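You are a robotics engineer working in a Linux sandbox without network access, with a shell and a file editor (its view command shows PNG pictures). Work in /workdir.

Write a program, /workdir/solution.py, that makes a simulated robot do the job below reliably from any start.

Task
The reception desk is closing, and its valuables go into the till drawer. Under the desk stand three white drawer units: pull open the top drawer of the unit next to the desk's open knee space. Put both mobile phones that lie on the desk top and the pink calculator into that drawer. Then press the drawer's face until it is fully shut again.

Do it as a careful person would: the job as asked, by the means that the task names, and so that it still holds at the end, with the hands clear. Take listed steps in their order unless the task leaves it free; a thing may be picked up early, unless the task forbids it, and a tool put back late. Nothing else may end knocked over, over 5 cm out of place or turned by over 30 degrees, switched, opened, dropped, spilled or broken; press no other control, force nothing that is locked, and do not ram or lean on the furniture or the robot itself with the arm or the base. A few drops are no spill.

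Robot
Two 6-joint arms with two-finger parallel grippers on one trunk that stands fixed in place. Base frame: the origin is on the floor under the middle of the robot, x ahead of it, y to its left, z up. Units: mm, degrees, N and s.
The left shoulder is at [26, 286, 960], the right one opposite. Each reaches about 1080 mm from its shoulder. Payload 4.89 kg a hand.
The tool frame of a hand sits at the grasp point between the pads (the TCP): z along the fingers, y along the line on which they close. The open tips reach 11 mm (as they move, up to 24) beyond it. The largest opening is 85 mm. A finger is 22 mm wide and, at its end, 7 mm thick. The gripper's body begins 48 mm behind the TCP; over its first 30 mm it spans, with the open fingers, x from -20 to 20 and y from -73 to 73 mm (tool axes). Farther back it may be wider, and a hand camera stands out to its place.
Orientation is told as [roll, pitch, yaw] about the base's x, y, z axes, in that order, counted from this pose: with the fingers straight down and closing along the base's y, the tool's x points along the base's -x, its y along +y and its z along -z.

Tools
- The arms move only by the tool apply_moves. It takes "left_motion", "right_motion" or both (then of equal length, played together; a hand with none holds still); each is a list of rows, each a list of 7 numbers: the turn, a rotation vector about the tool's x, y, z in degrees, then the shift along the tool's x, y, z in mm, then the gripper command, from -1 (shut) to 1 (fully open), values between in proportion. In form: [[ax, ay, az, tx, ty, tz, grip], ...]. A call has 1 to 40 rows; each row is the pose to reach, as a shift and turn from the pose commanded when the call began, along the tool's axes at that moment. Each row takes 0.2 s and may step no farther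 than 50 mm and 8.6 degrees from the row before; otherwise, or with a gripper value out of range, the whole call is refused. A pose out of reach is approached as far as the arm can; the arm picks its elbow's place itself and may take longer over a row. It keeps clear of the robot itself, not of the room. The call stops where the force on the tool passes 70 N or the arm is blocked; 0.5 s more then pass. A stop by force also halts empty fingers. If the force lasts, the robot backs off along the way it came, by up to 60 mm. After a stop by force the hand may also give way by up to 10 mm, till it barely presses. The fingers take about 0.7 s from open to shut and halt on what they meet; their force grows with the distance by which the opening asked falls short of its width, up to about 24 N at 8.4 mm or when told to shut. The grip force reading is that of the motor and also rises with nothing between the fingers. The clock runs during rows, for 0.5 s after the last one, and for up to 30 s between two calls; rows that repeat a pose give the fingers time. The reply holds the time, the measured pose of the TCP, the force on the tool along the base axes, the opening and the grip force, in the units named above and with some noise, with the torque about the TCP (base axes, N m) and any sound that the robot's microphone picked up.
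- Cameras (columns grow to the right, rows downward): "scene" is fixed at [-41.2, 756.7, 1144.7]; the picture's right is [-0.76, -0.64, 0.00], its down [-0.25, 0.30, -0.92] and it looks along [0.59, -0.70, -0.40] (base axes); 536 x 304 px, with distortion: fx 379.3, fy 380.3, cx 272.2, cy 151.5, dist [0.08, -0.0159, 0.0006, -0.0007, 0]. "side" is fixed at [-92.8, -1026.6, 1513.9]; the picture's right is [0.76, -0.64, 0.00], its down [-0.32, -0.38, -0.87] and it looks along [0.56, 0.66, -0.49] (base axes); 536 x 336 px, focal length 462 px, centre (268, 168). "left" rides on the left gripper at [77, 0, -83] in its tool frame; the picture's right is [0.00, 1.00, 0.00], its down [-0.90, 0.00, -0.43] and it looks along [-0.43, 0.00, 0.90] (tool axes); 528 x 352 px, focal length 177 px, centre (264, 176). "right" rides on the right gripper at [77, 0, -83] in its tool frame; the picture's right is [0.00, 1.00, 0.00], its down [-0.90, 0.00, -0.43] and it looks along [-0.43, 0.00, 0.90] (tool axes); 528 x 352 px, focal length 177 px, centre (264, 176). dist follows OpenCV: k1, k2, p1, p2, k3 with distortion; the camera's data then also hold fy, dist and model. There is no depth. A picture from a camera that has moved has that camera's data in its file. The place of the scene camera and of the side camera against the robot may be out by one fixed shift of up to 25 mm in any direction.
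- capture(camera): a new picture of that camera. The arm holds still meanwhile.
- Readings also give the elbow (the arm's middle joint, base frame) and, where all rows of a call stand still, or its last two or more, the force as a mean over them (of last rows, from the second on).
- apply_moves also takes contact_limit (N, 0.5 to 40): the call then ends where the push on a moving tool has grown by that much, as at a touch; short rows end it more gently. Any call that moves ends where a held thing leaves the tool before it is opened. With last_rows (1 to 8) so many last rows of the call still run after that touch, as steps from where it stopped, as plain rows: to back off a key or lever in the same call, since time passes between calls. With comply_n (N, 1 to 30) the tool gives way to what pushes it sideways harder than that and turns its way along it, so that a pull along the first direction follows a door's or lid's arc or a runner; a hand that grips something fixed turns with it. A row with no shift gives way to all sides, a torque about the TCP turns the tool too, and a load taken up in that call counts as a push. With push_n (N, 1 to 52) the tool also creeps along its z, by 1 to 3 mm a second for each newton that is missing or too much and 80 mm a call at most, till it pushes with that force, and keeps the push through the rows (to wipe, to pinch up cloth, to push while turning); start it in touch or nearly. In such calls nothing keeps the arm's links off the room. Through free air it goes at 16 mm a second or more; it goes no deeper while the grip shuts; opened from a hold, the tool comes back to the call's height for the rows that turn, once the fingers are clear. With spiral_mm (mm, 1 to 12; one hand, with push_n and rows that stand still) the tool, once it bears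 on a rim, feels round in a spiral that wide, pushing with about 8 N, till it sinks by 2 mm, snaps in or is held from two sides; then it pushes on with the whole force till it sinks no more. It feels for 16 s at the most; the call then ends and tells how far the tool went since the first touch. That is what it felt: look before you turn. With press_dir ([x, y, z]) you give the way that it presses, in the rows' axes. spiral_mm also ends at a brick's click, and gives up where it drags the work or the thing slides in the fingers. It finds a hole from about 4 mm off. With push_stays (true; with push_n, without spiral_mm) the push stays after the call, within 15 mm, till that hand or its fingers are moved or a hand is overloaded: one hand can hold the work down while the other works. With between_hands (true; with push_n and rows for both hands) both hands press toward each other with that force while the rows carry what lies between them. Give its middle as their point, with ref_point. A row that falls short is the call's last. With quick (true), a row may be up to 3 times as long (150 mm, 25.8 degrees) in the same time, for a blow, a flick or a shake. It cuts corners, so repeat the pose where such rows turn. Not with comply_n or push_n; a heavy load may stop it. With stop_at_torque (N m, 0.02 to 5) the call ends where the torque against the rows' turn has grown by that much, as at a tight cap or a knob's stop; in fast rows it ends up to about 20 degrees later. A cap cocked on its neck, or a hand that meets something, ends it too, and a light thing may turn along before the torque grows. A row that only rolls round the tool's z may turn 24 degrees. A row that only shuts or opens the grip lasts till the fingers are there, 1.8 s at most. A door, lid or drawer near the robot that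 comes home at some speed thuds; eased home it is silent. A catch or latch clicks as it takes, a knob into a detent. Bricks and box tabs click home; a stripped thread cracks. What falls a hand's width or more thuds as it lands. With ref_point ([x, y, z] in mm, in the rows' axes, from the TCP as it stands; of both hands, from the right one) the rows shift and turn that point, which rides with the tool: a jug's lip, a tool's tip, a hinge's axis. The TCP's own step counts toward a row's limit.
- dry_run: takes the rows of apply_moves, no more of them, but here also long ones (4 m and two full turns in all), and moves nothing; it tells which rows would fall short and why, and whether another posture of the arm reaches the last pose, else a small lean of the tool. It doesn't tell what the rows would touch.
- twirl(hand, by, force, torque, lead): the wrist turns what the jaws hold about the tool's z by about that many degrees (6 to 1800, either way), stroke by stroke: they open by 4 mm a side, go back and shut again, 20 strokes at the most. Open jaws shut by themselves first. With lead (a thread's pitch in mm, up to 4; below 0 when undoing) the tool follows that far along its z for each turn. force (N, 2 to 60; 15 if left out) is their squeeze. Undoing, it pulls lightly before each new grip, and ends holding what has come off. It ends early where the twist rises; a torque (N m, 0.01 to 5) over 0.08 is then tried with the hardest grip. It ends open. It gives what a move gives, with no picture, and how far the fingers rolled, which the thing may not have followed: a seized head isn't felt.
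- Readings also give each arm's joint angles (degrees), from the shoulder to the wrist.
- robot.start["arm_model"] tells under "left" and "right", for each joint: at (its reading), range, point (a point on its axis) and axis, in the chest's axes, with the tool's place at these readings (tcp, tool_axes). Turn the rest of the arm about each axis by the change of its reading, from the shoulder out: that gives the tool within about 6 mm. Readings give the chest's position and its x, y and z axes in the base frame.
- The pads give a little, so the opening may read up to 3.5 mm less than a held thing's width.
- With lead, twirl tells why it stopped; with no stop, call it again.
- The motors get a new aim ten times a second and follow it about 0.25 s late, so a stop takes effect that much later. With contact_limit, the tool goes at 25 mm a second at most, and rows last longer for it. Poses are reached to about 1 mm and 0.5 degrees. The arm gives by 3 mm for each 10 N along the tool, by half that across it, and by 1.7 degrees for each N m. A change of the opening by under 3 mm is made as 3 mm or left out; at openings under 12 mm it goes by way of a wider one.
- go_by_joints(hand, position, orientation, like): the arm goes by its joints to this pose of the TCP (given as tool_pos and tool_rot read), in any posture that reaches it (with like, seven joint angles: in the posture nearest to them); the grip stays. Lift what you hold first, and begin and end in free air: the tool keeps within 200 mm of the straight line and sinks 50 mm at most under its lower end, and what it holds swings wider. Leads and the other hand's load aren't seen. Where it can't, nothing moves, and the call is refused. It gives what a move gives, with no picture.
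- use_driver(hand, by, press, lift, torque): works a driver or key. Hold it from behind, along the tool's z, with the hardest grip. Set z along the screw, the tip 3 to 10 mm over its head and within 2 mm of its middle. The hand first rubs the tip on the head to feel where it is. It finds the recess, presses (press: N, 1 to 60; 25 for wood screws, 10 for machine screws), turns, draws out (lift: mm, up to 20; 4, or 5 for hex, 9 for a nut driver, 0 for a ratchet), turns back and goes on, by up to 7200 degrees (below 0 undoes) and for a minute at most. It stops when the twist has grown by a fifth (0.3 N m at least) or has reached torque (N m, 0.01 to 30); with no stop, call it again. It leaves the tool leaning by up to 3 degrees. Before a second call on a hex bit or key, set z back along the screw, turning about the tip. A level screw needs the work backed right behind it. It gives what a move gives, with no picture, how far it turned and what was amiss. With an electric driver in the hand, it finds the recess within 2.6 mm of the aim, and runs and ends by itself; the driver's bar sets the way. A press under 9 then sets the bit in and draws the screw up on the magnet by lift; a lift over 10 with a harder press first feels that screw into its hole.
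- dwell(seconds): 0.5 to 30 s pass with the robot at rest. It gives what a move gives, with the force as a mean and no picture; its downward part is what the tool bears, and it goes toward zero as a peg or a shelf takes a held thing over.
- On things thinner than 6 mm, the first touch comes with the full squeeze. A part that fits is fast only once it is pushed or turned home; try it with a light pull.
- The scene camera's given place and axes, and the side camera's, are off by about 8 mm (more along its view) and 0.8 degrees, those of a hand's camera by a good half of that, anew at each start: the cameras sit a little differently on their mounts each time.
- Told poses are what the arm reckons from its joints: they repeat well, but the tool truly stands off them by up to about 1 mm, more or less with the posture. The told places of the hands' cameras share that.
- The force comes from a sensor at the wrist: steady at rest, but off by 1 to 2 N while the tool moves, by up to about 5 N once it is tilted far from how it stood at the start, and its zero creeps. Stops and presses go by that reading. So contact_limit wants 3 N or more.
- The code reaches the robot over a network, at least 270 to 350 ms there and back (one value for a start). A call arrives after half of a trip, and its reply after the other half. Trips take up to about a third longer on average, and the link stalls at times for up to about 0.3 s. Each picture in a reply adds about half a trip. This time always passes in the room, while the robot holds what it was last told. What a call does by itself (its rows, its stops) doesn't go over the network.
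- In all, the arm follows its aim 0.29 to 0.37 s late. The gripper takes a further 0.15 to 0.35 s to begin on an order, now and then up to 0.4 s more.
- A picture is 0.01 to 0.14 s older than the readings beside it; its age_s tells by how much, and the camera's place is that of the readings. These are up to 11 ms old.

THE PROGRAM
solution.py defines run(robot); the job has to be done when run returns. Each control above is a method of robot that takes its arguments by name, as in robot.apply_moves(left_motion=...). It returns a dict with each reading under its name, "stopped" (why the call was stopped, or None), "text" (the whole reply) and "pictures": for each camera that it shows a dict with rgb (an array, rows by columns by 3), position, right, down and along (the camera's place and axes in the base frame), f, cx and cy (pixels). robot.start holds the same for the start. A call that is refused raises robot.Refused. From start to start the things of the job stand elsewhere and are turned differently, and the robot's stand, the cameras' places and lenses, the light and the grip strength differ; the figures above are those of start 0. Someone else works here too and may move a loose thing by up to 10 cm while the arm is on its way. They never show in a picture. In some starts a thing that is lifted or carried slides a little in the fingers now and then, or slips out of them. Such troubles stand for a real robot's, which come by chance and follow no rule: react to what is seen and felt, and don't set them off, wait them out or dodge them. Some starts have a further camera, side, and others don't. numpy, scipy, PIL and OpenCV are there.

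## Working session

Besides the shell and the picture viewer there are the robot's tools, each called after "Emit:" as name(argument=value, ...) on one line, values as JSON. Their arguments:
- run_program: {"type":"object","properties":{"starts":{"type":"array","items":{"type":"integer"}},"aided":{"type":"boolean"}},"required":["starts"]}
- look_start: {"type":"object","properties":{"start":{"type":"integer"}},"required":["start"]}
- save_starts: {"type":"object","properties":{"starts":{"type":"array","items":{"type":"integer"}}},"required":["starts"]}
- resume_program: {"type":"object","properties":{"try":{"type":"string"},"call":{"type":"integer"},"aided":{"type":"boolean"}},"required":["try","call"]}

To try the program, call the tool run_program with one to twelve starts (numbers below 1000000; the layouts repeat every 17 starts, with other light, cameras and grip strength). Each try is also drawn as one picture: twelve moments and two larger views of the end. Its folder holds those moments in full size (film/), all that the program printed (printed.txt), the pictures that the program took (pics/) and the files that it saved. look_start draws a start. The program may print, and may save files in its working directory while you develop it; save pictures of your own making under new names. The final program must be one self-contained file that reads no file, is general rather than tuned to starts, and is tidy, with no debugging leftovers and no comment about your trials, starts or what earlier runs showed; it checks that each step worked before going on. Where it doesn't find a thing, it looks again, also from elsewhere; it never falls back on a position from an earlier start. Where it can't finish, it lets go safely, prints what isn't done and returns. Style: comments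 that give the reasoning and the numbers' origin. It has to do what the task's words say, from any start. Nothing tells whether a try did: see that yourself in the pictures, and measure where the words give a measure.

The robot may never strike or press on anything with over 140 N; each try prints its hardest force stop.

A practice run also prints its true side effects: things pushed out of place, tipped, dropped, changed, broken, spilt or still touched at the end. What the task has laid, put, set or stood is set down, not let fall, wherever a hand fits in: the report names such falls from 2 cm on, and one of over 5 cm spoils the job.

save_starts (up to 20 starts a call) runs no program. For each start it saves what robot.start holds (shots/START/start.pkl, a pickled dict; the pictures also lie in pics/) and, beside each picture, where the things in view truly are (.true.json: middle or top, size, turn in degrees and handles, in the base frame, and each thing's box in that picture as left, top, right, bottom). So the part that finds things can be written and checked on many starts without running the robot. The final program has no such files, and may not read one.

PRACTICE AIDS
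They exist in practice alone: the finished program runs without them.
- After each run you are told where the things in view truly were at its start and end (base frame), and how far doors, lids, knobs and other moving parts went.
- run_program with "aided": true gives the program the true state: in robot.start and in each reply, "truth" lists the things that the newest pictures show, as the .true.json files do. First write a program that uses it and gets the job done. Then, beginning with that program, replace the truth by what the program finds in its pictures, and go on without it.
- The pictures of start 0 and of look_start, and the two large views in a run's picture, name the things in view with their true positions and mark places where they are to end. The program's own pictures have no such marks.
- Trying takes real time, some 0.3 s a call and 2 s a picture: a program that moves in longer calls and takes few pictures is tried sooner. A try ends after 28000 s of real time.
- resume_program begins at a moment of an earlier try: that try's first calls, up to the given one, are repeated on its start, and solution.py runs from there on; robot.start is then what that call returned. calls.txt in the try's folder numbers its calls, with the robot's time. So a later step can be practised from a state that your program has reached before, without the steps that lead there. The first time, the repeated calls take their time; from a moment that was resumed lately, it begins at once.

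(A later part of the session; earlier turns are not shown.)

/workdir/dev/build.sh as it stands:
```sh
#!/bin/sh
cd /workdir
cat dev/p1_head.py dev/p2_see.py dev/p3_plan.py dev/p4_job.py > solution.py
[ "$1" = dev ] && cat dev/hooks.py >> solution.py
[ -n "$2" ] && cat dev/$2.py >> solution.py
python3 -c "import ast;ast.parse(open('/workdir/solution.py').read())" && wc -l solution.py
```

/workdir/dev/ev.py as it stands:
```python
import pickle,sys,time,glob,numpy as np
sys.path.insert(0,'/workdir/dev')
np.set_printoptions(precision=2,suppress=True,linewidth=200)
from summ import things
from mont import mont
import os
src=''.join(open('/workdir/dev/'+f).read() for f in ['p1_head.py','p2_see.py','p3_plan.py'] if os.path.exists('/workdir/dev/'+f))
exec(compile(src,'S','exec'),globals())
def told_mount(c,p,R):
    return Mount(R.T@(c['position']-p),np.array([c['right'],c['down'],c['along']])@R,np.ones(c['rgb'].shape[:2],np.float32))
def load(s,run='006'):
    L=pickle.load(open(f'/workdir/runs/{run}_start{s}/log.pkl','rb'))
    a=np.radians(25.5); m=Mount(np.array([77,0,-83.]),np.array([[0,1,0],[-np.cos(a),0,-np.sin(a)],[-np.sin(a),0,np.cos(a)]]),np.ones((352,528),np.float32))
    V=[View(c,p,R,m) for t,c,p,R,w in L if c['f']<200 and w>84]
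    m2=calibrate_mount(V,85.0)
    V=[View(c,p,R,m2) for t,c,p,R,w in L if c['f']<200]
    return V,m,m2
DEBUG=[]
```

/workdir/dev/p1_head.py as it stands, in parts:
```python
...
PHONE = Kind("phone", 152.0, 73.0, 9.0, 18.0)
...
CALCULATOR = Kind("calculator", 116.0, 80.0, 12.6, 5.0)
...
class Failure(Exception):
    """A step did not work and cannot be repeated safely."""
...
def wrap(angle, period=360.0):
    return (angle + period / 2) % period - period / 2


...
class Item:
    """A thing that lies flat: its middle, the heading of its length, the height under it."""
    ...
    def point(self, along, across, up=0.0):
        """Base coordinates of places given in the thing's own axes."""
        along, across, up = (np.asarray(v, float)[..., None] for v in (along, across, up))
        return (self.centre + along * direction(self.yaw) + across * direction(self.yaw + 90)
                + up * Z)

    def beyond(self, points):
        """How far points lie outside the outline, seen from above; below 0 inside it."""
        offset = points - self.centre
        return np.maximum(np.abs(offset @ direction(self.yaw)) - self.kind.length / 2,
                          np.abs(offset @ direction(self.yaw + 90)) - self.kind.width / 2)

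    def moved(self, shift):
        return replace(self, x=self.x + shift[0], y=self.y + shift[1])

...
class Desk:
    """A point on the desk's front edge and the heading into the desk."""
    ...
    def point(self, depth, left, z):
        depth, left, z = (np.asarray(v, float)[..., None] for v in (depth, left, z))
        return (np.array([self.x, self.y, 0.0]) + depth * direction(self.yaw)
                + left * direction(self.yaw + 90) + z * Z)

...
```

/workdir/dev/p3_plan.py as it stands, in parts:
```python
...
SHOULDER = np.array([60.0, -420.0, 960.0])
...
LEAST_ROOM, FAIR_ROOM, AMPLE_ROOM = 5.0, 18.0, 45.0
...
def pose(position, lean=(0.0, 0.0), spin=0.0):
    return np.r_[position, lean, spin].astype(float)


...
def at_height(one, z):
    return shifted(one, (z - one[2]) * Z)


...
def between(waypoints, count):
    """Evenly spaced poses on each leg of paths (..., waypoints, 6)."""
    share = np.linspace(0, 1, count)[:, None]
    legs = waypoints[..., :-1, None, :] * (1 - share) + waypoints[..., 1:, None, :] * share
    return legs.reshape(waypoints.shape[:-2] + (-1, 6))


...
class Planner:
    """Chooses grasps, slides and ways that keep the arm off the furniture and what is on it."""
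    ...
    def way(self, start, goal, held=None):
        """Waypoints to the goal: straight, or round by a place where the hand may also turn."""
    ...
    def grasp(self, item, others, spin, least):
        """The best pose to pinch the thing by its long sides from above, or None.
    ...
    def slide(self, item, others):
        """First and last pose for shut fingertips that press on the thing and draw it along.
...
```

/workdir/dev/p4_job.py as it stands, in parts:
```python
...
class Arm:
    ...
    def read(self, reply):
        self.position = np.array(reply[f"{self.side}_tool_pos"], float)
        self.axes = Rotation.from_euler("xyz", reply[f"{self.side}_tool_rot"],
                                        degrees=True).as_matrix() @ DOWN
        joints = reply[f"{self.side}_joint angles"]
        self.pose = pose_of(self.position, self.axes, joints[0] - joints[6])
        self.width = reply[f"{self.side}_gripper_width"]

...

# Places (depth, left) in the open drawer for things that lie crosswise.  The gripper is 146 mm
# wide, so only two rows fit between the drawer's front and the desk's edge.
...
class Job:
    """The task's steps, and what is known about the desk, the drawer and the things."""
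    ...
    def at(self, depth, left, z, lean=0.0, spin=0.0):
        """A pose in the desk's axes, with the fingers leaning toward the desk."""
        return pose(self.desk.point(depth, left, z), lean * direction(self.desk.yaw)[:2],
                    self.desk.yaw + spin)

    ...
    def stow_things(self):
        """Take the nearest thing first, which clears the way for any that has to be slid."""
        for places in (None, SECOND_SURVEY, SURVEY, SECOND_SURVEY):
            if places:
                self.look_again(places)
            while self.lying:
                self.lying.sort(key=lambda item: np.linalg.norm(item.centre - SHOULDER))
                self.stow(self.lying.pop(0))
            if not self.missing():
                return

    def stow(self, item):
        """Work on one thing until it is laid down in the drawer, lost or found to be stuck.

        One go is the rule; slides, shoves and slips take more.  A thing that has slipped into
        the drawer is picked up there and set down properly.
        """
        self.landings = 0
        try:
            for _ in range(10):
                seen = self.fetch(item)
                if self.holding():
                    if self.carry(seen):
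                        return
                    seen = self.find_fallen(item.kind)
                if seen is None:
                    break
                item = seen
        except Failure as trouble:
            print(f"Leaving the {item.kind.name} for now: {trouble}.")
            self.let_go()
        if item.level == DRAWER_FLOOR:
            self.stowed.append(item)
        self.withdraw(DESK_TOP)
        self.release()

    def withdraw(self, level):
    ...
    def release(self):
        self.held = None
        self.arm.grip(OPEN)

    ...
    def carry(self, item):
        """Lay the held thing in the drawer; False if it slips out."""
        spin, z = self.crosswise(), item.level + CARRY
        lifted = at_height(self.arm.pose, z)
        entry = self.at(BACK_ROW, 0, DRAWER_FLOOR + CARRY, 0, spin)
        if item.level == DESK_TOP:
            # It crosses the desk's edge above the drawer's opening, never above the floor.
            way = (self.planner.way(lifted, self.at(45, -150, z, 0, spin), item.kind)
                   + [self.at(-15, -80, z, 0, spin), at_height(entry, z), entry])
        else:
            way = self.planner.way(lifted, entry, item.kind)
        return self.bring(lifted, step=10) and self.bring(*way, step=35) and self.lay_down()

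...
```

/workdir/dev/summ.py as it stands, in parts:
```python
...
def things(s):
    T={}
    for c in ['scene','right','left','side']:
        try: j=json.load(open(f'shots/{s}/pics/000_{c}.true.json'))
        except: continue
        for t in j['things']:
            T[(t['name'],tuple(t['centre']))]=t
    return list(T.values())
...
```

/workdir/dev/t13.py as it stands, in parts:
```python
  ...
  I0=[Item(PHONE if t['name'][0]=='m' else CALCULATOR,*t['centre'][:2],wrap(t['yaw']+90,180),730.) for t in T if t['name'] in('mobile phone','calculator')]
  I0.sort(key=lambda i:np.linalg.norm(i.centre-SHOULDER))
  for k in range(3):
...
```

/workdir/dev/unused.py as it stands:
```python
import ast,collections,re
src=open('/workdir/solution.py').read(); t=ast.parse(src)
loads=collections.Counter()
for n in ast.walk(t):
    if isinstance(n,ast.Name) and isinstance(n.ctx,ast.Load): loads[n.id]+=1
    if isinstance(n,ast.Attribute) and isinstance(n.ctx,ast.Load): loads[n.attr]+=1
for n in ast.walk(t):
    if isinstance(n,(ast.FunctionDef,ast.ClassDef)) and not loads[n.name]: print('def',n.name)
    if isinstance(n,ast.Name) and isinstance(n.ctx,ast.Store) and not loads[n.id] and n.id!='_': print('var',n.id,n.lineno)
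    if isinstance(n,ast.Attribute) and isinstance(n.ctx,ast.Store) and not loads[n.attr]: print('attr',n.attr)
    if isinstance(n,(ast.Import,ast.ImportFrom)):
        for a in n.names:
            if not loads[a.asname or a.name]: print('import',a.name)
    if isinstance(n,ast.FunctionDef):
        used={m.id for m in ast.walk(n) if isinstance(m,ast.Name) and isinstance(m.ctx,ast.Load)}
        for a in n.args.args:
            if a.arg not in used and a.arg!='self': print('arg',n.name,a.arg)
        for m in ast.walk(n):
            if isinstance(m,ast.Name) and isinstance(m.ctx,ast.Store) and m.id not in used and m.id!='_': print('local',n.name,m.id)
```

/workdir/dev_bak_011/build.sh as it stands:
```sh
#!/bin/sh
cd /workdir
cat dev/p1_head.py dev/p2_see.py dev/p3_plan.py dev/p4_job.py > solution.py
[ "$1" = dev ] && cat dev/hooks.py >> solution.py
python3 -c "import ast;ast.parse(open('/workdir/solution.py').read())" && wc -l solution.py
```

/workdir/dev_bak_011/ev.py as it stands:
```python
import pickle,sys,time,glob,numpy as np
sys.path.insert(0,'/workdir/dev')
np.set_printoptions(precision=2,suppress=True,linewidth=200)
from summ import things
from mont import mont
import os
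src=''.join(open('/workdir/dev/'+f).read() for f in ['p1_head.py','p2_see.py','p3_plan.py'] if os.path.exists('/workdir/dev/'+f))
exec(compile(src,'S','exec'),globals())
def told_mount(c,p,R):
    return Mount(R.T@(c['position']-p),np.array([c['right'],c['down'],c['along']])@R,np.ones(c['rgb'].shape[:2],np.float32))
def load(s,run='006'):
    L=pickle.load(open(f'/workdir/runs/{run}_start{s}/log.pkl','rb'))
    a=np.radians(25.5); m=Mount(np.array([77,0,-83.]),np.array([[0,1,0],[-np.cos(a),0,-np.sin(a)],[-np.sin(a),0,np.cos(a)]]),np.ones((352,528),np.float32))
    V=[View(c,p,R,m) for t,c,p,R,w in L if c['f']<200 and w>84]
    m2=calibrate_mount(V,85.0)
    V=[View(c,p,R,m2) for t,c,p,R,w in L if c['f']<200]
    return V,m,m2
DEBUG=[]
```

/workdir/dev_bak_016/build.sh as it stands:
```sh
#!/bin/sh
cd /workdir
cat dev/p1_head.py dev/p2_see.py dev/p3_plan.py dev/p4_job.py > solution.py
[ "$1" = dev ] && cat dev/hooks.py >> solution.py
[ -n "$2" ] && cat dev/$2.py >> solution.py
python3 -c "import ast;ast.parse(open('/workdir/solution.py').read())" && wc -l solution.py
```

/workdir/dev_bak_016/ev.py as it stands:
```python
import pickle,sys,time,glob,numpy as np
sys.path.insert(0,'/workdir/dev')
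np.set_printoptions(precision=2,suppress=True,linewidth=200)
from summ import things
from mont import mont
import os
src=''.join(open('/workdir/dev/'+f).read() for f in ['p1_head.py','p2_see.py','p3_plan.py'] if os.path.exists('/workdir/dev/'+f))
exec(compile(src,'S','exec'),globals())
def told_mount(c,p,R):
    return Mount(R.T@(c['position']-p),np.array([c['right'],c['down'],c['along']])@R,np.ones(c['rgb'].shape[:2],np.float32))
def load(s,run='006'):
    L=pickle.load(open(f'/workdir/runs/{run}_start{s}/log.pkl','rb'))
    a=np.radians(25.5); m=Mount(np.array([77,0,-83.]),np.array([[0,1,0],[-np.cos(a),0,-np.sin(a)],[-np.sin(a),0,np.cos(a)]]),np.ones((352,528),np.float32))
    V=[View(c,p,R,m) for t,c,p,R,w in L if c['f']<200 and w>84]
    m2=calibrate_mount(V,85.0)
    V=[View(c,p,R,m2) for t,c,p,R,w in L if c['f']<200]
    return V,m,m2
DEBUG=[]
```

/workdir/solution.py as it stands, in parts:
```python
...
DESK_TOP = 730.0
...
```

Emit:
run_program(starts=[1000,1001,1002,1003,1004,1005,1006,1007,1008,1009,1010,1011])

```text
start 1000: the program ran to its end; ended at 264 s after 115 calls; force stops 0; side effects: none; picture: runs/017_start1000/film.png
truly, at the start (base frame, mm): top supplies pedestal drawer middle [763.0, 130.0, 556.0], slid to 0.0 (shut 0.0, open 325.0); mobile phone middle [1076.0, -520.0, 734.0], turned -102.0 degrees; mobile phone middle [696.0, -331.0, 734.0], turned -142.0 degrees; calculator middle [698.0, -603.0, 738.0], turned -81.0 degrees; desk bell middle [710.0, 150.0, 761.0], turned -90.0 degrees; shaker cup lid middle [610.0, -725.0, 867.0], turned 90.0 degrees; shaker cup middle [610.0, -725.0, 798.0], turned 90.0 degrees; lid middle [941.0, -265.0, 993.0], turned 90.0 degrees; water bottle middle [941.0,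 -265.0, 864.0], turned 90.0 degrees; drink flask lid middle [888.0, -707.0, 878.0], turned 90.0 degrees; drink flask middle [888.0, -707.0, 793.0], turned 90.0 degrees; cash box key middle [763.0, 385.0, 760.0], turned to -0.0 degrees (shut 0.0, open 90.0); notepad middle [910.0, 80.0, 734.0], turned 0.0 degrees; cash box lid middle [847.0, 380.0, 806.0], turned to -0.0 degrees (shut 0.0, open 105.0)
truly, at the end (base frame, mm): top supplies pedestal drawer middle [763.0, 130.0, 556.0], slid to -0.0 (shut 0.0, open 325.0); mobile phone middle [845.0, 109.0, 542.0], turned 180.0 degrees; mobile phone middle [747.0, 200.0, 542.0], turned 179.0 degrees; calculator middle [743.0, 43.0, 545.0], turned -1.0 degrees; desk bell middle [710.0, 150.0, 761.0], turned -90.0 degrees; notepad middle [910.0, 80.0, 734.0], turned 0.0 degrees
truly, parts that move: top supplies pedestal drawer slides from 0 (shut) to 325 (open) mm: 0 at the start, 0 to 325 on the way, -0 at the end; cash box key turns from 0 (shut) to 90 (open) degrees: -0 at the start, -0 to -0 on the way, -0 at the end; cash box lid turns from 0 (shut) to 105 (open) degrees: -0 at the start, -0 to -0 on the way, -0 at the end; middle supplies pedestal drawer slides from 0 (shut) to 325 (open) mm: 0 at the start, 0 to 0 on the way, 0 at the end
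Both phones and the calculator are in the drawer, and it is shut.

start 1001: the program ran to its end; ended at 265 s after 115 calls; force stops 0; side effects: none; picture: runs/017_start1001/film.png
truly, at the start (base frame, mm): top supplies pedestal drawer middle [813.0, 180.0, 556.0], slid to 0.0 (shut 0.0, open 325.0); mobile phone middle [1034.0, -447.0, 734.0], turned 85.0 degrees; mobile phone middle [748.0, -518.0, 734.0], turned -76.0 degrees; calculator middle [795.0, -329.0, 738.0], turned 154.0 degrees; desk bell middle [760.0, 200.0, 761.0], turned -90.0 degrees; shaker cup lid middle [660.0, -675.0, 867.0], turned 90.0 degrees; shaker cup middle [660.0, -675.0, 798.0], turned 90.0 degrees; notepad middle [960.0, 130.0, 734.0], turned 0.0 degrees
truly, at the end (base frame, mm): top supplies pedestal drawer middle [813.0, 180.0, 556.0], slid to -0.0 (shut 0.0, open 325.0); mobile phone middle [890.0, 160.0, 542.0], turned 0.0 degrees; mobile phone middle [794.0, 262.0, 542.0], turned 0.0 degrees; calculator middle [793.0, 99.0, 545.0], turned -180.0 degrees; desk bell middle [760.0, 200.0, 761.0], turned -90.0 degrees; notepad middle [960.0, 130.0, 734.0], turned 0.0 degrees
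truly, parts that move: top supplies pedestal drawer slides from 0 (shut) to 325 (open) mm: 0 at the start, 0 to 325 on the way, -0 at the end; cash box key turns from 0 (shut) to 90 (open) degrees: -0 at the start, -0 to -0 on the way, -0 at the end; cash box lid turns from 0 (shut) to 105 (open) degrees: -0 at the start, -0 to -0 on the way, -0 at the end; middle supplies pedestal drawer slides from 0 (shut) to 325 (open) mm: 0 at the start, 0 to 0 on the way, 0 at the end
Both phones and the calculator are in the drawer, and it is shut.

start 1002: the program ran to its end; ended at 294 s after 125 calls; force stops 0; side effects: none; picture: runs/017_start1002/film.png
truly, at the start (base frame, mm): top supplies pedestal drawer middle [813.0, 180.0, 556.0], slid to 0.0 (shut 0.0, open 325.0); mobile phone middle [1009.0, -469.0, 734.0], turned -125.0 degrees; mobile phone middle [772.0, -585.0, 734.0], turned 168.0 degrees; calculator middle [799.0, -329.0, 738.0], turned -79.0 degrees; shaker cup lid middle [660.0, -675.0, 867.0], turned 90.0 degrees; shaker cup middle [660.0, -675.0, 798.0], turned 90.0 degrees; desk bell middle [760.0, 200.0, 761.0], turned -90.0 degrees
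truly, at the end (base frame, mm): top supplies pedestal drawer middle [813.0, 180.0, 556.0], slid to -0.0 (shut 0.0, open 325.0); mobile phone middle [885.0, 159.0, 542.0], turned 180.0 degrees; mobile phone middle [788.0, 246.0, 542.0], turned 180.0 degrees; calculator middle [789.0, 91.0, 545.0], turned 0.0 degrees; desk bell middle [760.0, 200.0, 761.0], turned -90.0 degrees; notepad middle [960.0, 130.0, 734.0], turned 0.0 degrees
truly, parts that move: top supplies pedestal drawer slides from 0 (shut) to 325 (open) mm: 0 at the start, 0 to 325 on the way, -0 at the end; cash box key turns from 0 (shut) to 90 (open) degrees: -0 at the start, -0 to -0 on the way, -0 at the end; cash box lid turns from 0 (shut) to 105 (open) degrees: -0 at the start, -0 to -0 on the way, -0 at the end; middle supplies pedestal drawer slides from 0 (shut) to 325 (open) mm: 0 at the start, 0 to 0 on the way, 0 at the end
Both phones and the calculator are in the drawer, and it is shut.

start 1003: the program ran to its end; ended at 297 s after 138 calls; force stops 0; side effects: none; picture: runs/017_start1003/film.png
truly, at the start (base frame, mm): top supplies pedestal drawer middle [813.0, 230.0, 556.0], slid to 0.0 (shut 0.0, open 325.0); mobile phone middle [833.0, -226.0, 734.0], turned 38.0 degrees; mobile phone middle [737.0, -383.0, 734.0], turned -72.0 degrees; calculator middle [1032.0, -368.0, 738.0], turned -162.0 degrees; desk bell middle [760.0, 250.0, 761.0], turned -90.0 degrees; lid middle [991.0, -166.0, 993.0], turned 90.0 degrees; cash box key middle [813.0, 485.0, 760.0], turned to -0.0 degrees (shut 0.0, open 90.0); shaker cup lid middle [660.0, -625.0, 867.0], turned 90.0 degrees; water bottle middle [991.0, -166.0, 864.0], turned 90.0 degrees;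 cash box lid middle [897.0, 480.0, 806.0], turned to -0.0 degrees (shut 0.0, open 105.0)
truly, at the end (base frame, mm): top supplies pedestal drawer middle [813.0, 230.0, 556.0], slid to -0.0 (shut 0.0, open 325.0); mobile phone middle [889.0, 212.0, 542.0], turned 0.0 degrees; mobile phone middle [794.0, 297.0, 542.0], turned 0.0 degrees; calculator middle [792.0, 140.0, 545.0], turned -180.0 degrees; desk bell middle [760.0, 250.0, 761.0], turned -90.0 degrees; notepad middle [960.0, 180.0, 734.0], turned 0.0 degrees
truly, parts that move: top supplies pedestal drawer slides from 0 (shut) to 325 (open) mm: 0 at the start, 0 to 325 on the way, -0 at the end; cash box key turns from 0 (shut) to 90 (open) degrees: -0 at the start, -0 to -0 on the way, -0 at the end; cash box lid turns from 0 (shut) to 105 (open) degrees: -0 at the start, -0 to -0 on the way, -0 at the end; middle supplies pedestal drawer slides from 0 (shut) to 325 (open) mm: 0 at the start, 0 to 0 on the way, 0 at the end
Both phones and the calculator are in the drawer, and it is shut.

start 1004: the program ran to its end; ended at 266 s after 115 calls; force stops 0; side effects: none; picture: runs/017_start1004/film.png
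truly, at the start (base frame, mm): top supplies pedestal drawer middle [813.0, 280.0, 556.0], slid to 0.0 (shut 0.0, open 325.0); mobile phone middle [841.0, -84.0, 734.0], turned -71.0 degrees; mobile phone middle [732.0, -327.0, 734.0], turned 143.0 degrees; calculator middle [1030.0, -335.0, 738.0], turned -57.0 degrees; desk bell middle [760.0, 300.0, 761.0], turned -90.0 degrees; lid middle [991.0, -116.0, 993.0], turned 90.0 degrees; water bottle middle [991.0, -116.0, 864.0], turned 90.0 degrees; shaker cup lid middle [660.0, -575.0, 867.0], turned 90.0 degrees; cash box key middle [813.0, 535.0, 760.0], turned to -0.0 degrees (shut 0.0, open 90.0); cash box lid middle [897.0, 530.0, 806.0], turned to -0.0 degrees (shut 0.0, open 105.0); shaker cup middle [660.0, -575.0, 798.0], turned 90.0 degrees; drink flask lid middle [938.0, -558.0, 878.0], turned 90.0 degrees; notepad middle [960.0, 230.0, 734.0], turned 0.0 degrees; cash box middle [900.0, 530.0, 756.0], turned -90.0 degrees; drink flask middle [938.0, -558.0, 793.0], turned 90.0 degrees
truly, at the end (base frame, mm): top supplies pedestal drawer middle [813.0, 280.0, 556.0], slid to -0.0 (shut 0.0, open 325.0); mobile phone middle [885.0, 260.0, 542.0], turned 0.0 degrees; mobile phone middle [789.0, 349.0, 542.0], turned -180.0 degrees; calculator middle [788.0, 194.0, 545.0], turned 0.0 degrees; desk bell middle [760.0, 300.0, 761.0], turned -90.0 degrees; notepad middle [960.0, 230.0, 734.0], turned 0.0 degrees; pen middle [710.0, 680.0, 735.0], turned -90.0 degrees
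truly, parts that move: top supplies pedestal drawer slides from 0 (shut) to 325 (open) mm: 0 at the start, 0 to 325 on the way, -0 at the end; cash box key turns from 0 (shut) to 90 (open) degrees: -0 at the start, -0 to -0 on the way, -0 at the end; cash box lid turns from 0 (shut) to 105 (open) degrees: -0 at the start, -0 to -0 on the way, -0 at the end; middle supplies pedestal drawer slides from 0 (shut) to 325 (open) mm: 0 at the start, 0 to 0 on the way, 0 at the end
Both phones and the calculator are in the drawer, and it is shut.

start 1005: the program ran to its end; ended at 242 s after 105 calls; force stops 0; side effects: none; picture: runs/017_start1005/film.png
truly, at the start (base frame, mm): top supplies pedestal drawer middle [813.0, 230.0, 556.0], slid to 0.0 (shut 0.0, open 325.0); mobile phone middle [883.0, -285.0, 734.0], turned 170.0 degrees; mobile phone middle [734.0, -323.0, 734.0], turned -136.0 degrees; calculator middle [887.0, -484.0, 738.0], turned -10.0 degrees; desk bell middle [760.0, 250.0, 761.0], turned -90.0 degrees; cash box key middle [813.0, 485.0, 760.0], turned to -0.0 degrees (shut 0.0, open 90.0); notepad middle [960.0, 180.0, 734.0], turned 0.0 degrees; cash box lid middle [897.0, 480.0, 806.0], turned to -0.0 degrees (shut 0.0, open 105.0); cash box middle [900.0, 480.0, 756.0], turned -90.0 degrees; shaker cup lid middle [660.0, -625.0, 867.0], turned 90.0 degrees; lid middle [991.0, -166.0, 993.0], turned 90.0 degrees; shaker cup middle [660.0, -625.0, 798.0], turned 90.0 degrees; water bottle middle [991.0, -166.0, 864.0], turned 90.0 degrees; pen middle [710.0, 630.0, 735.0], turned -90.0 degrees
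truly, at the end (base frame, mm): top supplies pedestal drawer middle [813.0, 230.0, 556.0], slid to -0.0 (shut 0.0, open 325.0); mobile phone middle [886.0, 209.0, 542.0], turned 180.0 degrees; mobile phone middle [788.0, 297.0, 542.0], turned -180.0 degrees; calculator middle [789.0, 133.0, 545.0], turned 0.0 degrees; desk bell middle [760.0, 250.0, 761.0], turned -90.0 degrees; notepad middle [960.0, 180.0, 734.0], turned 0.0 degrees
truly, parts that move: top supplies pedestal drawer slides from 0 (shut) to 325 (open) mm: 0 at the start, 0 to 325 on the way, -0 at the end; cash box key turns from 0 (shut) to 90 (open) degrees: -0 at the start, -0 to -0 on the way, -0 at the end; cash box lid turns from 0 (shut) to 105 (open) degrees: -0 at the start, -0 to -0 on the way, -0 at the end; middle supplies pedestal drawer slides from 0 (shut) to 325 (open) mm: 0 at the start, 0 to 0 on the way, 0 at the end
Both phones and the calculator are in the drawer, and it is shut.

start 1006: the program ran to its end; ended at 338 s after 159 calls; force stops 0; side effects: none; picture: runs/017_start1006/film.png
truly, at the start (base frame, mm): top supplies pedestal drawer middle [813.0, 180.0, 556.0], slid to 0.0 (shut 0.0, open 325.0); mobile phone middle [1037.0, -458.0, 734.0], turned 64.0 degrees; mobile phone middle [721.0, -507.0, 734.0], turned 152.0 degrees; calculator middle [872.0, -311.0, 738.0], turned -98.0 degrees; desk bell middle [760.0, 200.0, 761.0], turned -90.0 degrees; notepad middle [960.0, 130.0, 734.0], turned 0.0 degrees; cash box key middle [812.0, 435.0, 760.0], turned to -0.0 degrees (shut 0.0, open 90.0); cash box lid middle [897.0, 430.0, 806.0], turned to -0.0 degrees (shut 0.0, open 105.0); cash box middle [900.0, 430.0, 756.0],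 turned -90.0 degrees; shaker cup lid middle [660.0, -675.0, 867.0], turned 90.0 degrees; shaker cup middle [660.0, -675.0, 798.0], turned 90.0 degrees
truly, at the end (base frame, mm): top supplies pedestal drawer middle [813.0, 180.0, 556.0], slid to -0.0 (shut 0.0, open 325.0); mobile phone middle [895.0, 160.0, 542.0], turned 180.0 degrees; mobile phone middle [796.0, 248.0, 542.0], turned 180.0 degrees; calculator middle [792.0, 97.0, 545.0], turned 179.0 degrees; desk bell middle [760.0, 200.0, 761.0], turned -90.0 degrees; notepad middle [960.0, 130.0, 734.0], turned 0.0 degrees
truly, parts that move: top supplies pedestal drawer slides from 0 (shut) to 325 (open) mm: 0 at the start, 0 to 325 on the way, -0 at the end; cash box key turns from 0 (shut) to 90 (open) degrees: -0 at the start, -0 to -0 on the way, -0 at the end; cash box lid turns from 0 (shut) to 105 (open) degrees: -0 at the start, -0 to -0 on the way, -0 at the end; middle supplies pedestal drawer slides from 0 (shut) to 325 (open) mm: 0 at the start, 0 to 0 on the way, 0 at the end
Both phones and the calculator are in the drawer, and it is shut.

start 1007: the program ran to its end; ended at 287 s after 125 calls; force stops 0; side effects: none; picture: runs/017_start1007/film.png
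truly, at the start (base frame, mm): top supplies pedestal drawer middle [813.0, 280.0, 556.0], slid to 0.0 (shut 0.0, open 325.0); mobile phone middle [1034.0, -337.0, 734.0], turned -105.0 degrees; mobile phone middle [719.0, -218.0, 734.0], turned -33.0 degrees; calculator middle [782.0, -501.0, 738.0], turned 138.0 degrees; desk bell middle [760.0, 300.0, 761.0], turned -90.0 degrees; shaker cup lid middle [660.0, -575.0, 867.0], turned 90.0 degrees; shaker cup middle [660.0, -575.0, 798.0], turned 90.0 degrees; cash box key middle [812.0, 535.0, 760.0], turned to -0.0 degrees (shut 0.0, open 90.0); lid middle [991.0, -115.0, 993.0], turned 90.0 degrees; cash box lid middle [897.0, 530.0, 806.0], turned to -0.0 degrees (shut 0.0, open 105.0); drink flask lid middle [938.0, -557.0, 878.0], turned 90.0 degrees; notepad middle [960.0, 230.0, 734.0], turned 0.0 degrees; water bottle middle [991.0, -115.0, 864.0], turned 90.0 degrees; cash box middle [900.0, 530.0, 756.0], turned -90.0 degrees; drink flask middle [938.0, -557.0, 793.0], turned 90.0 degrees
truly, at the end (base frame, mm): top supplies pedestal drawer middle [813.0, 280.0, 556.0], slid to -0.0 (shut 0.0, open 325.0); mobile phone middle [891.0, 256.0, 542.0], turned -180.0 degrees; mobile phone middle [794.0, 349.0, 542.0], turned 0.0 degrees; calculator middle [794.0, 187.0, 545.0], turned -180.0 degrees; desk bell middle [760.0, 300.0, 761.0], turned -90.0 degrees; notepad middle [960.0, 230.0, 734.0], turned 0.0 degrees; pen middle [710.0, 680.0, 735.0], turned -90.0 degrees
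truly, parts that move: top supplies pedestal drawer slides from 0 (shut) to 325 (open) mm: 0 at the start, 0 to 325 on the way, -0 at the end; cash box key turns from 0 (shut) to 90 (open) degrees: -0 at the start, -0 to -0 on the way, -0 at the end; cash box lid turns from 0 (shut) to 105 (open) degrees: -0 at the start, -0 to -0 on the way, -0 at the end; middle supplies pedestal drawer slides from 0 (shut) to 325 (open) mm: 0 at the start, 0 to 0 on the way, 0 at the end
Both phones and the calculator are in the drawer, and it is shut.

start 1008: the program ran to its end; ended at 317 s after 145 calls; force stops 0; side effects: none; picture: runs/017_start1008/film.png
truly, at the start (base frame, mm): top supplies pedestal drawer middle [813.0, 130.0, 556.0], slid to 0.0 (shut 0.0, open 325.0); mobile phone middle [858.0, -267.0, 734.0], turned -171.0 degrees; mobile phone middle [714.0, -450.0, 734.0], turned -138.0 degrees; calculator middle [892.0, -594.0, 738.0], turned 104.0 degrees; desk bell middle [760.0, 150.0, 761.0], turned -90.0 degrees; cash box key middle [813.0, 385.0, 760.0], turned to -0.0 degrees (shut 0.0, open 90.0); cash box lid middle [897.0, 380.0, 806.0], turned to -0.0 degrees (shut 0.0, open 105.0); notepad middle [960.0, 80.0, 734.0], turned 0.0 degrees; cash box middle [900.0, 380.0, 756.0], turned -90.0 degrees; shaker cup lid middle [660.0, -725.0, 867.0], turned 90.0 degrees; shaker cup middle [660.0, -725.0, 798.0], turned 90.0 degrees
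truly, at the end (base frame, mm): top supplies pedestal drawer middle [813.0, 130.0, 556.0], slid to -0.0 (shut 0.0, open 325.0); mobile phone middle [893.0, 102.0, 542.0], turned -180.0 degrees; mobile phone middle [794.0, 200.0, 542.0], turned 180.0 degrees; calculator middle [793.0, 48.0, 545.0], turned -180.0 degrees; desk bell middle [760.0, 150.0, 761.0], turned -90.0 degrees; notepad middle [960.0, 80.0, 734.0], turned 0.0 degrees
truly, parts that move: top supplies pedestal drawer slides from 0 (shut) to 325 (open) mm: 0 at the start, 0 to 325 on the way, -0 at the end; cash box key turns from 0 (shut) to 90 (open) degrees: -0 at the start, -0 to -0 on the way, -0 at the end; cash box lid turns from 0 (shut) to 105 (open) degrees: -0 at the start, -0 to -0 on the way, -0 at the end; middle supplies pedestal drawer slides from 0 (shut) to 325 (open) mm: 0 at the start, 0 to 0 on the way, 0 at the end
Both phones and the calculator are in the drawer, and it is shut.

start 1009: the program ran to its end; ended at 301 s after 130 calls; force stops 0; side effects: none; picture: runs/017_start1009/film.png
truly, at the start (base frame, mm): top supplies pedestal drawer middle [813.0, 180.0, 556.0], slid to 0.0 (shut 0.0, open 325.0); mobile phone middle [1106.0, -459.0, 734.0], turned -125.0 degrees; mobile phone middle [710.0, -270.0, 734.0], turned -138.0 degrees; calculator middle [715.0, -546.0, 738.0], turned -155.0 degrees; shaker cup lid middle [660.0, -675.0, 867.0], turned 90.0 degrees; desk bell middle [760.0, 200.0, 761.0], turned -90.0 degrees; shaker cup middle [660.0, -675.0, 798.0], turned 90.0 degrees
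truly, at the end (base frame, mm): top supplies pedestal drawer middle [813.0, 180.0, 556.0], slid to -0.0 (shut 0.0, open 325.0); mobile phone middle [895.0, 159.0, 542.0], turned 180.0 degrees; mobile phone middle [795.0, 250.0, 542.0], turned 180.0 degrees; calculator middle [795.0, 86.0, 545.0], turned -180.0 degrees; desk bell middle [760.0, 200.0, 761.0], turned -90.0 degrees; notepad middle [960.0, 130.0, 734.0], turned 0.0 degrees
truly, parts that move: top supplies pedestal drawer slides from 0 (shut) to 325 (open) mm: 0 at the start, 0 to 325 on the way, -0 at the end; cash box key turns from 0 (shut) to 90 (open) degrees: -0 at the start, -0 to -0 on the way, -0 at the end; cash box lid turns from 0 (shut) to 105 (open) degrees: -0 at the start, -0 to -0 on the way, -0 at the end; middle supplies pedestal drawer slides from 0 (shut) to 325 (open) mm: 0 at the start, 0 to 0 on the way, 0 at the end
Both phones and the calculator are in the drawer, and it is shut.

start 1010: the program ran to its end; ended at 258 s after 115 calls; force stops 0; side effects: none; picture: runs/017_start1010/film.png
truly, at the start (base frame, mm): top supplies pedestal drawer middle [813.0, 230.0, 556.0], slid to 0.0 (shut 0.0, open 325.0); mobile phone middle [1004.0, -310.0, 734.0], turned 122.0 degrees; mobile phone middle [762.0, -402.0, 734.0], turned 16.0 degrees; calculator middle [928.0, -466.0, 738.0], turned 79.0 degrees; desk bell middle [760.0, 250.0, 761.0], turned -90.0 degrees; shaker cup lid middle [660.0, -625.0, 867.0], turned 90.0 degrees; shaker cup middle [660.0, -625.0, 798.0], turned 90.0 degrees; notepad middle [960.0, 180.0, 734.0], turned 0.0 degrees; cash box key middle [812.0, 485.0, 760.0], turned to -0.0 degrees (shut 0.0, open 90.0);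 lid middle [991.0, -165.0, 993.0], turned 90.0 degrees; cash box lid middle [897.0, 480.0, 806.0], turned to -0.0 degrees (shut 0.0, open 105.0); water bottle middle [991.0, -165.0, 864.0], turned 90.0 degrees
truly, at the end (base frame, mm): top supplies pedestal drawer middle [813.0, 230.0, 556.0], slid to -0.0 (shut 0.0, open 325.0); mobile phone middle [888.0, 208.0, 542.0], turned 180.0 degrees; mobile phone middle [791.0, 297.0, 542.0], turned -1.0 degrees; calculator middle [792.0, 135.0, 545.0], turned 0.0 degrees; desk bell middle [760.0, 250.0, 761.0], turned -90.0 degrees; notepad middle [960.0, 180.0, 734.0], turned 0.0 degrees
truly, parts that move: top supplies pedestal drawer slides from 0 (shut) to 325 (open) mm: 0 at the start, 0 to 325 on the way, -0 at the end; cash box key turns from 0 (shut) to 90 (open) degrees: -0 at the start, -0 to -0 on the way, -0 at the end; cash box lid turns from 0 (shut) to 105 (open) degrees: -0 at the start, -0 to -0 on the way, -0 at the end; middle supplies pedestal drawer slides from 0 (shut) to 325 (open) mm: 0 at the start, 0 to 0 on the way, 0 at the end
Both phones and the calculator are in the drawer, and it is shut.

start 1011: the program ran to its end; ended at 239 s after 105 calls; force stops 0; side effects: none; picture: runs/017_start1011/film.png
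truly, at the start (base frame, mm): top supplies pedestal drawer middle [813.0, 180.0, 556.0], slid to 0.0 (shut 0.0, open 325.0); mobile phone middle [807.0, -199.0, 734.0], turned -48.0 degrees; mobile phone middle [757.0, -446.0, 734.0], turned 18.0 degrees; calculator middle [907.0, -534.0, 738.0], turned 78.0 degrees; desk bell middle [760.0, 200.0, 761.0], turned -90.0 degrees; shaker cup lid middle [660.0, -675.0, 867.0], turned 90.0 degrees; shaker cup middle [660.0, -675.0, 798.0], turned 90.0 degrees; cash box key middle [813.0, 435.0, 760.0], turned to -0.0 degrees (shut 0.0, open 90.0); cash box lid middle [897.0, 430.0, 806.0], turned to -0.0 degrees (shut 0.0, open 105.0); notepad middle [960.0, 130.0, 734.0], turned 0.0 degrees
truly, at the end (base frame, mm): top supplies pedestal drawer middle [813.0, 180.0, 556.0], slid to -0.0 (shut 0.0, open 325.0); mobile phone middle [887.0, 163.0, 542.0], turned 0.0 degrees; mobile phone middle [790.0, 252.0, 542.0], turned 0.0 degrees; calculator middle [789.0, 88.0, 545.0], turned 0.0 degrees; desk bell middle [760.0, 200.0, 761.0], turned -90.0 degrees; notepad middle [960.0, 130.0, 734.0], turned 0.0 degrees
truly, parts that move: top supplies pedestal drawer slides from 0 (shut) to 325 (open) mm: 0 at the start, 0 to 325 on the way, -0 at the end; cash box key turns from 0 (shut) to 90 (open) degrees: -0 at the start, -0 to -0 on the way, -0 at the end; cash box lid turns from 0 (shut) to 105 (open) degrees: -0 at the start, -0 to -0 on the way, -0 at the end; middle supplies pedestal drawer slides from 0 (shut) to 325 (open) mm: 0 at the start, 0 to 0 on the way, 0 at the end
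Both phones and the calculator are in the drawer, and it is shut.
```

```bash
cd /workdir; ls runs/017_start1006; wc runs/017_start1006/calls.txt; sed -n '1,2p;58,66p' runs/017_start1006/calls.txt | cut -c1-260
```

```text
calls.txt
film
film.png
pics
printed.txt
solution.py
 159  636 3502 runs/017_start1006/calls.txt
1 5.0 s apply_moves
2 6.9 s apply_moves
58 129.4 s apply_moves
59 131.1 s apply_moves
60 131.4 s capture
61 133.9 s apply_moves
62 139.2 s apply_moves
63 139.5 s capture
64 141.6 s apply_moves
65 141.9 s capture
66 143.7 s apply_moves
```

View /workdir/runs/017_start1006/film.png

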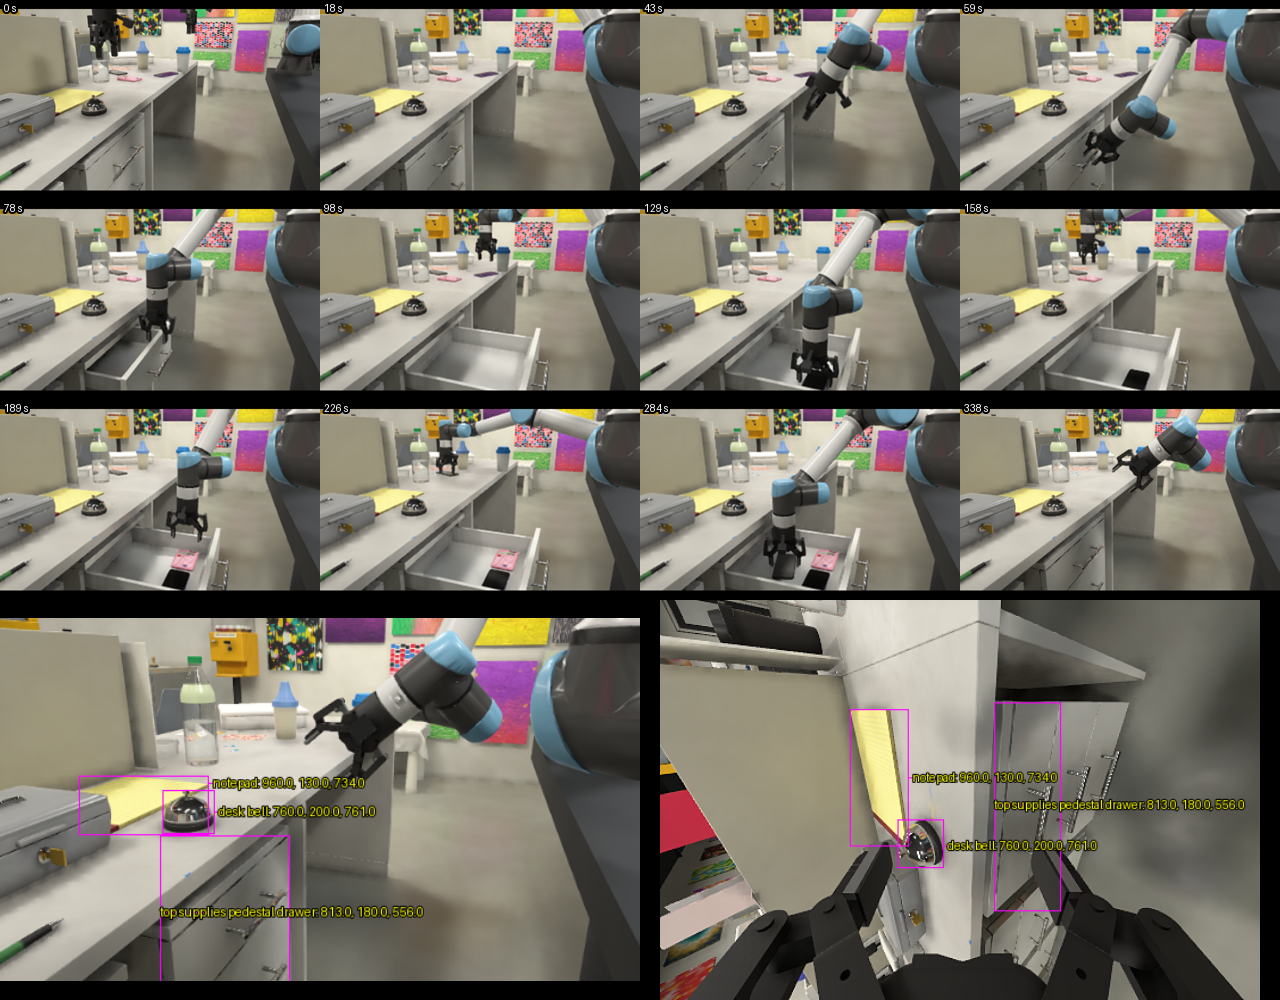

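```bash
cd /workdir; ls runs/017_start1006/pics | head -4; cat > dev/trail.py <<'E'
# TCP places of the program's pictures after the drawer is open, from the camera data
import sys,glob,json,numpy as np
a=np.radians(25.5); A=np.array([[0,1,0],[-np.cos(a),0,-np.sin(a)],[-np.sin(a),0,np.cos(a)]])
for r in sys.argv[1:]:
    out=[]
    for f in sorted(glob.glob(f'{r}/pics/*right.json')):
        c=json.load(open(f)); C=np.array([c['right'],c['down'],c['along']]); R=C.T@A
        p=np.array(c['position'])-R@[77,0,-83]; out.append(p)
    out=[p for p in out if p[2]<1000][4:]
    print(r[-4:],' '.join(f'{p[0]:.0f},{p[1]:.0f},{p[2]:.0f}' for p in out if 735<p[2]<757 or p[2]<570 or p[2]>900 or (p[2]>800 and p[0]<660)))
E
python3 dev/trail.py runs/017_*
```

```text
000_left.json
000_left.png
000_right.json
000_right.png
1000 451,131,750 698,-331,747 700,-602,747 957,-475,747
1001 504,183,751 737,-520,747 794,-331,746 958,-423,747
1002 729,-517,747 801,-328,747 959,-435,747
1003 721,-479,747 511,230,830 465,314,554 833,-224,747 945,-348,747
1004 501,282,750 730,-326,747 840,-83,746 951,-318,746
1005 493,228,750 735,-326,747 889,-470,747 881,-287,747
1006 501,180,751 722,-507,746 874,-312,746 874,-313,747 957,-454,746 584,149,830 544,149,941 512,179,830 584,177,553
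1007 499,282,751 719,-217,747 806,-334,747 946,-320,747
1008 497,131,751 714,-450,747 511,131,830 510,201,831 490,170,554 850,-226,746 906,-560,747
1009 499,182,750 715,-548,747 720,-158,747 710,-272,747 952,-410,746
1010 496,228,750 763,-405,747 913,-464,746 944,-319,747
1011 498,181,750 756,-449,747 807,-202,747 892,-532,747
```

```bash
cd /workdir; cat > dev/t14.py <<'E'
# length of carry paths over other things, for two orders
exec(open('/workdir/dev/ev.py').read())
def body(it): a,c=np.mgrid[-1:1:9j,-1:1:5j].reshape(2,-1); return it.point(a*it.kind.length/2,c*it.kind.width/2)
tot={}
for s in range(17):
  T=things(s); h=[t for t in T if t['name']=='top supplies pedestal drawer'][0]['handles'][0]
  d=Desk(h[0]+18,h[1],0); posts=np.array([d.point(10,-855,900),d.point(288,-838,935),d.point(341,-395,1010)]); P=Planner(d,posts)
  I0=[Item(PHONE if t['name'][0]=='m' else CALCULATOR,*t['centre'][:2],wrap(t['yaw']+90,180),730.) for t in T if t['name'] in('mobile phone','calculator')]
  line=[]
  for mode in ('shoulder','exit','direct-exit'):
    I=list(I0); over=0; total=0; txt=''
    while I:
        ex=d.point(45,-150,730)
        if mode=='shoulder': I.sort(key=lambda i:np.linalg.norm(i.centre-SHOULDER))
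        elif mode=='exit': I.sort(key=lambda i:np.linalg.norm(i.centre-ex))
        else: I.sort(key=lambda i:(P.grasp(i,[o for o in I0 if o is not i and o in L],0.,FAIR_ROOM) is None,np.linalg.norm(i.centre-ex))) if (L:=list(I)) else 0
        it=I.pop(0); g=P.grasp(it,I,0.,FAIR_ROOM); txt+=it.kind.name[0]
        if g is None:
            sl=P.slide(it,I)
            if sl is None: txt+='!'; continue
            a,b=sl; it=it.moved(b[:3]-a[:3]); g=P.grasp(it,I,a[5],FAIR_ROOM); txt+=f'{np.linalg.norm((b-a)[:2]):.0f}'
        hub=pose(d.point(45,-150,780),spin=90 if g[5]>0 else -90)
        path=between(np.array([at_height(g,780)]+P.way(at_height(g,780),hub,it.kind)),30)
        step=np.r_[0,np.linalg.norm(np.diff(path[:,:3],axis=0),axis=1)]; total+=step.sum()+550
        for p,l in zip(path,step):
            B=body(Item(it.kind,p[0],p[1],p[5],730.))
            over+=l*any(o.beyond(B).min()<0 for o in I)
    tot.setdefault(mode,[]).append((over,total)); line.append(f'{txt:12s}{over:4.0f}')
  print(s,' | '.join(line))
for k,v in tot.items(): v=np.array(v); print(k,v.sum(0),v[:,0].sum()/v[:,1].sum())
E
python3 dev/t14.py
```

```text
0 ppc90         81 | ppc90          0 | ppc90          0
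1 ppc80         75 | ppc80          0 | ppc80          0
2 pcp          202 | ppc            0 | ppc            0
3 pcp90          0 | cpp90          0 | cpp90          0
4 pcp90          0 | pp90c          0 | pcp90          0
5 pp30c40        0 | p30pc40        0 | pp30c40        0
6 cpp160       294 | pcp160         0 | pcp160         0
7 pcp60         81 | pp60c          0 | pcp60         81
8 ppc          205 | ppc            0 | ppc            0
9 ppc40        243 | pc40p          0 | ppc40          0
10 ppc40          0 | ppc40          0 | ppc40          0
11 pc30p30      103 | pp30c30        0 | pp30c30        0
12 pc80p110       0 | pc80p110       0 | pc80p110       0
13 pcp160         0 | pcp160         0 | pcp160         0
14 pcp130         0 | pcp130         0 | pcp130         0
15 pcp80        180 | cpp80          0 | cpp80          0
16 pcp60        225 | cp60p          0 | cpp60          0
shoulder [ 1688.41 52372.86] 0.03223834236654504
exit [    0.  52393.9] 0.0
direct-exit [   80.71 52393.9 ] 0.0015403892405795063
```

```bash
cd /workdir; cp solution.py dev/solution_017.py; cat > /tmp/edit2.py <<'E'
def sub(path, old, new):
    s = open(path).read()
    assert s.count(old) == 1, (path, s.count(old), old[:60])
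    open(path, 'w').write(s.replace(old, new))
P4 = 'dev/p4_job.py'
sub(P4, '''        """Take the nearest thing first, which clears the way for any that has to be slid."""
        for places''', '''        """Take the thing nearest to the drawer first, so that none is carried over another."""
        leaving = self.desk.point(*LEAVING[0], DESK_TOP)
        for places''')
sub(P4, '''np.linalg.norm(item.centre - SHOULDER))
                self.stow''', '''np.linalg.norm(item.centre - leaving))
                self.stow''')
sub(P4, '''            # It crosses the desk's edge above the drawer's opening, never above the floor.
            way = (self.planner.way(lifted, self.at(45, -150, z, 0, spin), item.kind)
                   + [self.at(-15, -80, z, 0, spin), at_height(entry, z), entry])
''', '''            last, beyond = (self.at(depth, left, z, 0, spin) for depth, left in LEAVING)
            way = self.planner.way(lifted, last, item.kind) + [beyond, at_height(entry, z), entry]
''')
sub(P4, '''# Places (depth, left) in the open drawer for things''', '''# A load leaves the desk by these places (depth, left): short of the bell, and so that it
# crosses the edge above the drawer's opening, never above the floor.
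LEAVING = ((45.0, -150.0), (-15.0, -80.0))

# Places (depth, left) in the open drawer for things''')
sub(P4, '''        self.release()
        last = Item(kind''', '''        print(f"The {kind.name} has slipped out of the fingers; looking for it.")
        self.release()
        last = Item(kind''')
E
python3 /tmp/edit2.py && dev/build.sh && awk 'length>100' solution.py; python3 dev/unused.py | grep -v '^def \(run\|__init__\)'
sed -i 's/I0.sort(key=lambda i:np.linalg.norm(i.centre-SHOULDER))/I0.sort(key=lambda i:np.linalg.norm(i.centre-d.point(45,-150,730)))/' dev/t13.py
(python3 dev/t13.py 3 | tail -12) & (python3 dev/t13.py 4 | tail -12); wait
```

```text
1257 solution.py
6 2 STUCK phone [ 517. -709.] -25 [1167. -529.]
7 1 STUCK phone [ 389. -485.] 49 [1039. -255.]
7 1 STUCK phone [ 401. -595.] 38 [1051. -365.]
13 2 STUCK phone [ 524. -622.] -3 [1174. -392.]
13 2 STUCK phone [ 535. -570.] -5 [1185. -340.]
Counter({'direct': 143, 'slide-direct': 56, 'STUCK': 5})
6 2 STUCK phone [ 495. -554.] -41 [1145. -374.]
13 2 STUCK phone [ 515. -592.] 23 [1165. -362.]
13 2 STUCK phone [ 501. -625.] 28 [1151. -395.]
Counter({'direct': 138, 'slide-direct': 63, 'STUCK': 3})
```

```bash
cd /workdir; cat > /tmp/chk.py <<'E'
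exec(open('/workdir/dev/ev.py').read())
T=things(7); h=[t for t in T if t['name']=='top supplies pedestal drawer'][0]['handles'][0]
d=Desk(h[0]+18,h[1],0); posts=np.array([d.point(10,-855,900),d.point(288,-838,935),d.point(341,-395,1010)]); P=Planner(d,posts)
C=[Item(CALCULATOR,*t['centre'][:2],wrap(t['yaw']+90,180),730.) for t in T if t['name']=='calculator']
print(C,posts)
for x,y,yaw in ((1039,-255,49),(1051,-365,38)):
    it=Item(PHONE,x,y,yaw,730.)
    for O in (C,[]):
        sl=P.slide(it,O); print(x,y,len(O),None if sl is None else (sl[1]-sl[0])[:2])
E
python3 /tmp/chk.py
```

```text
[Item(kind=Kind(name='calculator', length=116.0, width=80.0, thickness=12.6, rim=5.0), x=928.0, y=-466.0, yaw=-11.0, level=730.0)] [[ 660. -625.  900.]
 [ 938. -608.  935.]
 [ 991. -165. 1010.]]
1039 -255 1 None
1039 -255 0 [ -81.17 -114.07]
1051 -365 1 None
1051 -365 0 [-95.01 -31.19]
```

```bash
cd /workdir; cat > dev/faults.py <<'E'

# ---------------- practice only: the program's own functions fail at first
_fetch, _handles = Job.fetch, find_handles
def fetch(self, item):
    if len(self.stowed) == 1 and not STATE.get('failed'):
        STATE['failed'] = True
        raise Failure("the arm can neither take nor slide it")
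    return _fetch(self, item)
Job.fetch = fetch
def find_handles(views, desk):
    STATE['n'] = STATE.get('n', 0) + 1
    return [] if STATE['n'] <= 6 else _handles(views, desk)
E
dev/build.sh dev faults
```

```text
1332 solution.py
```

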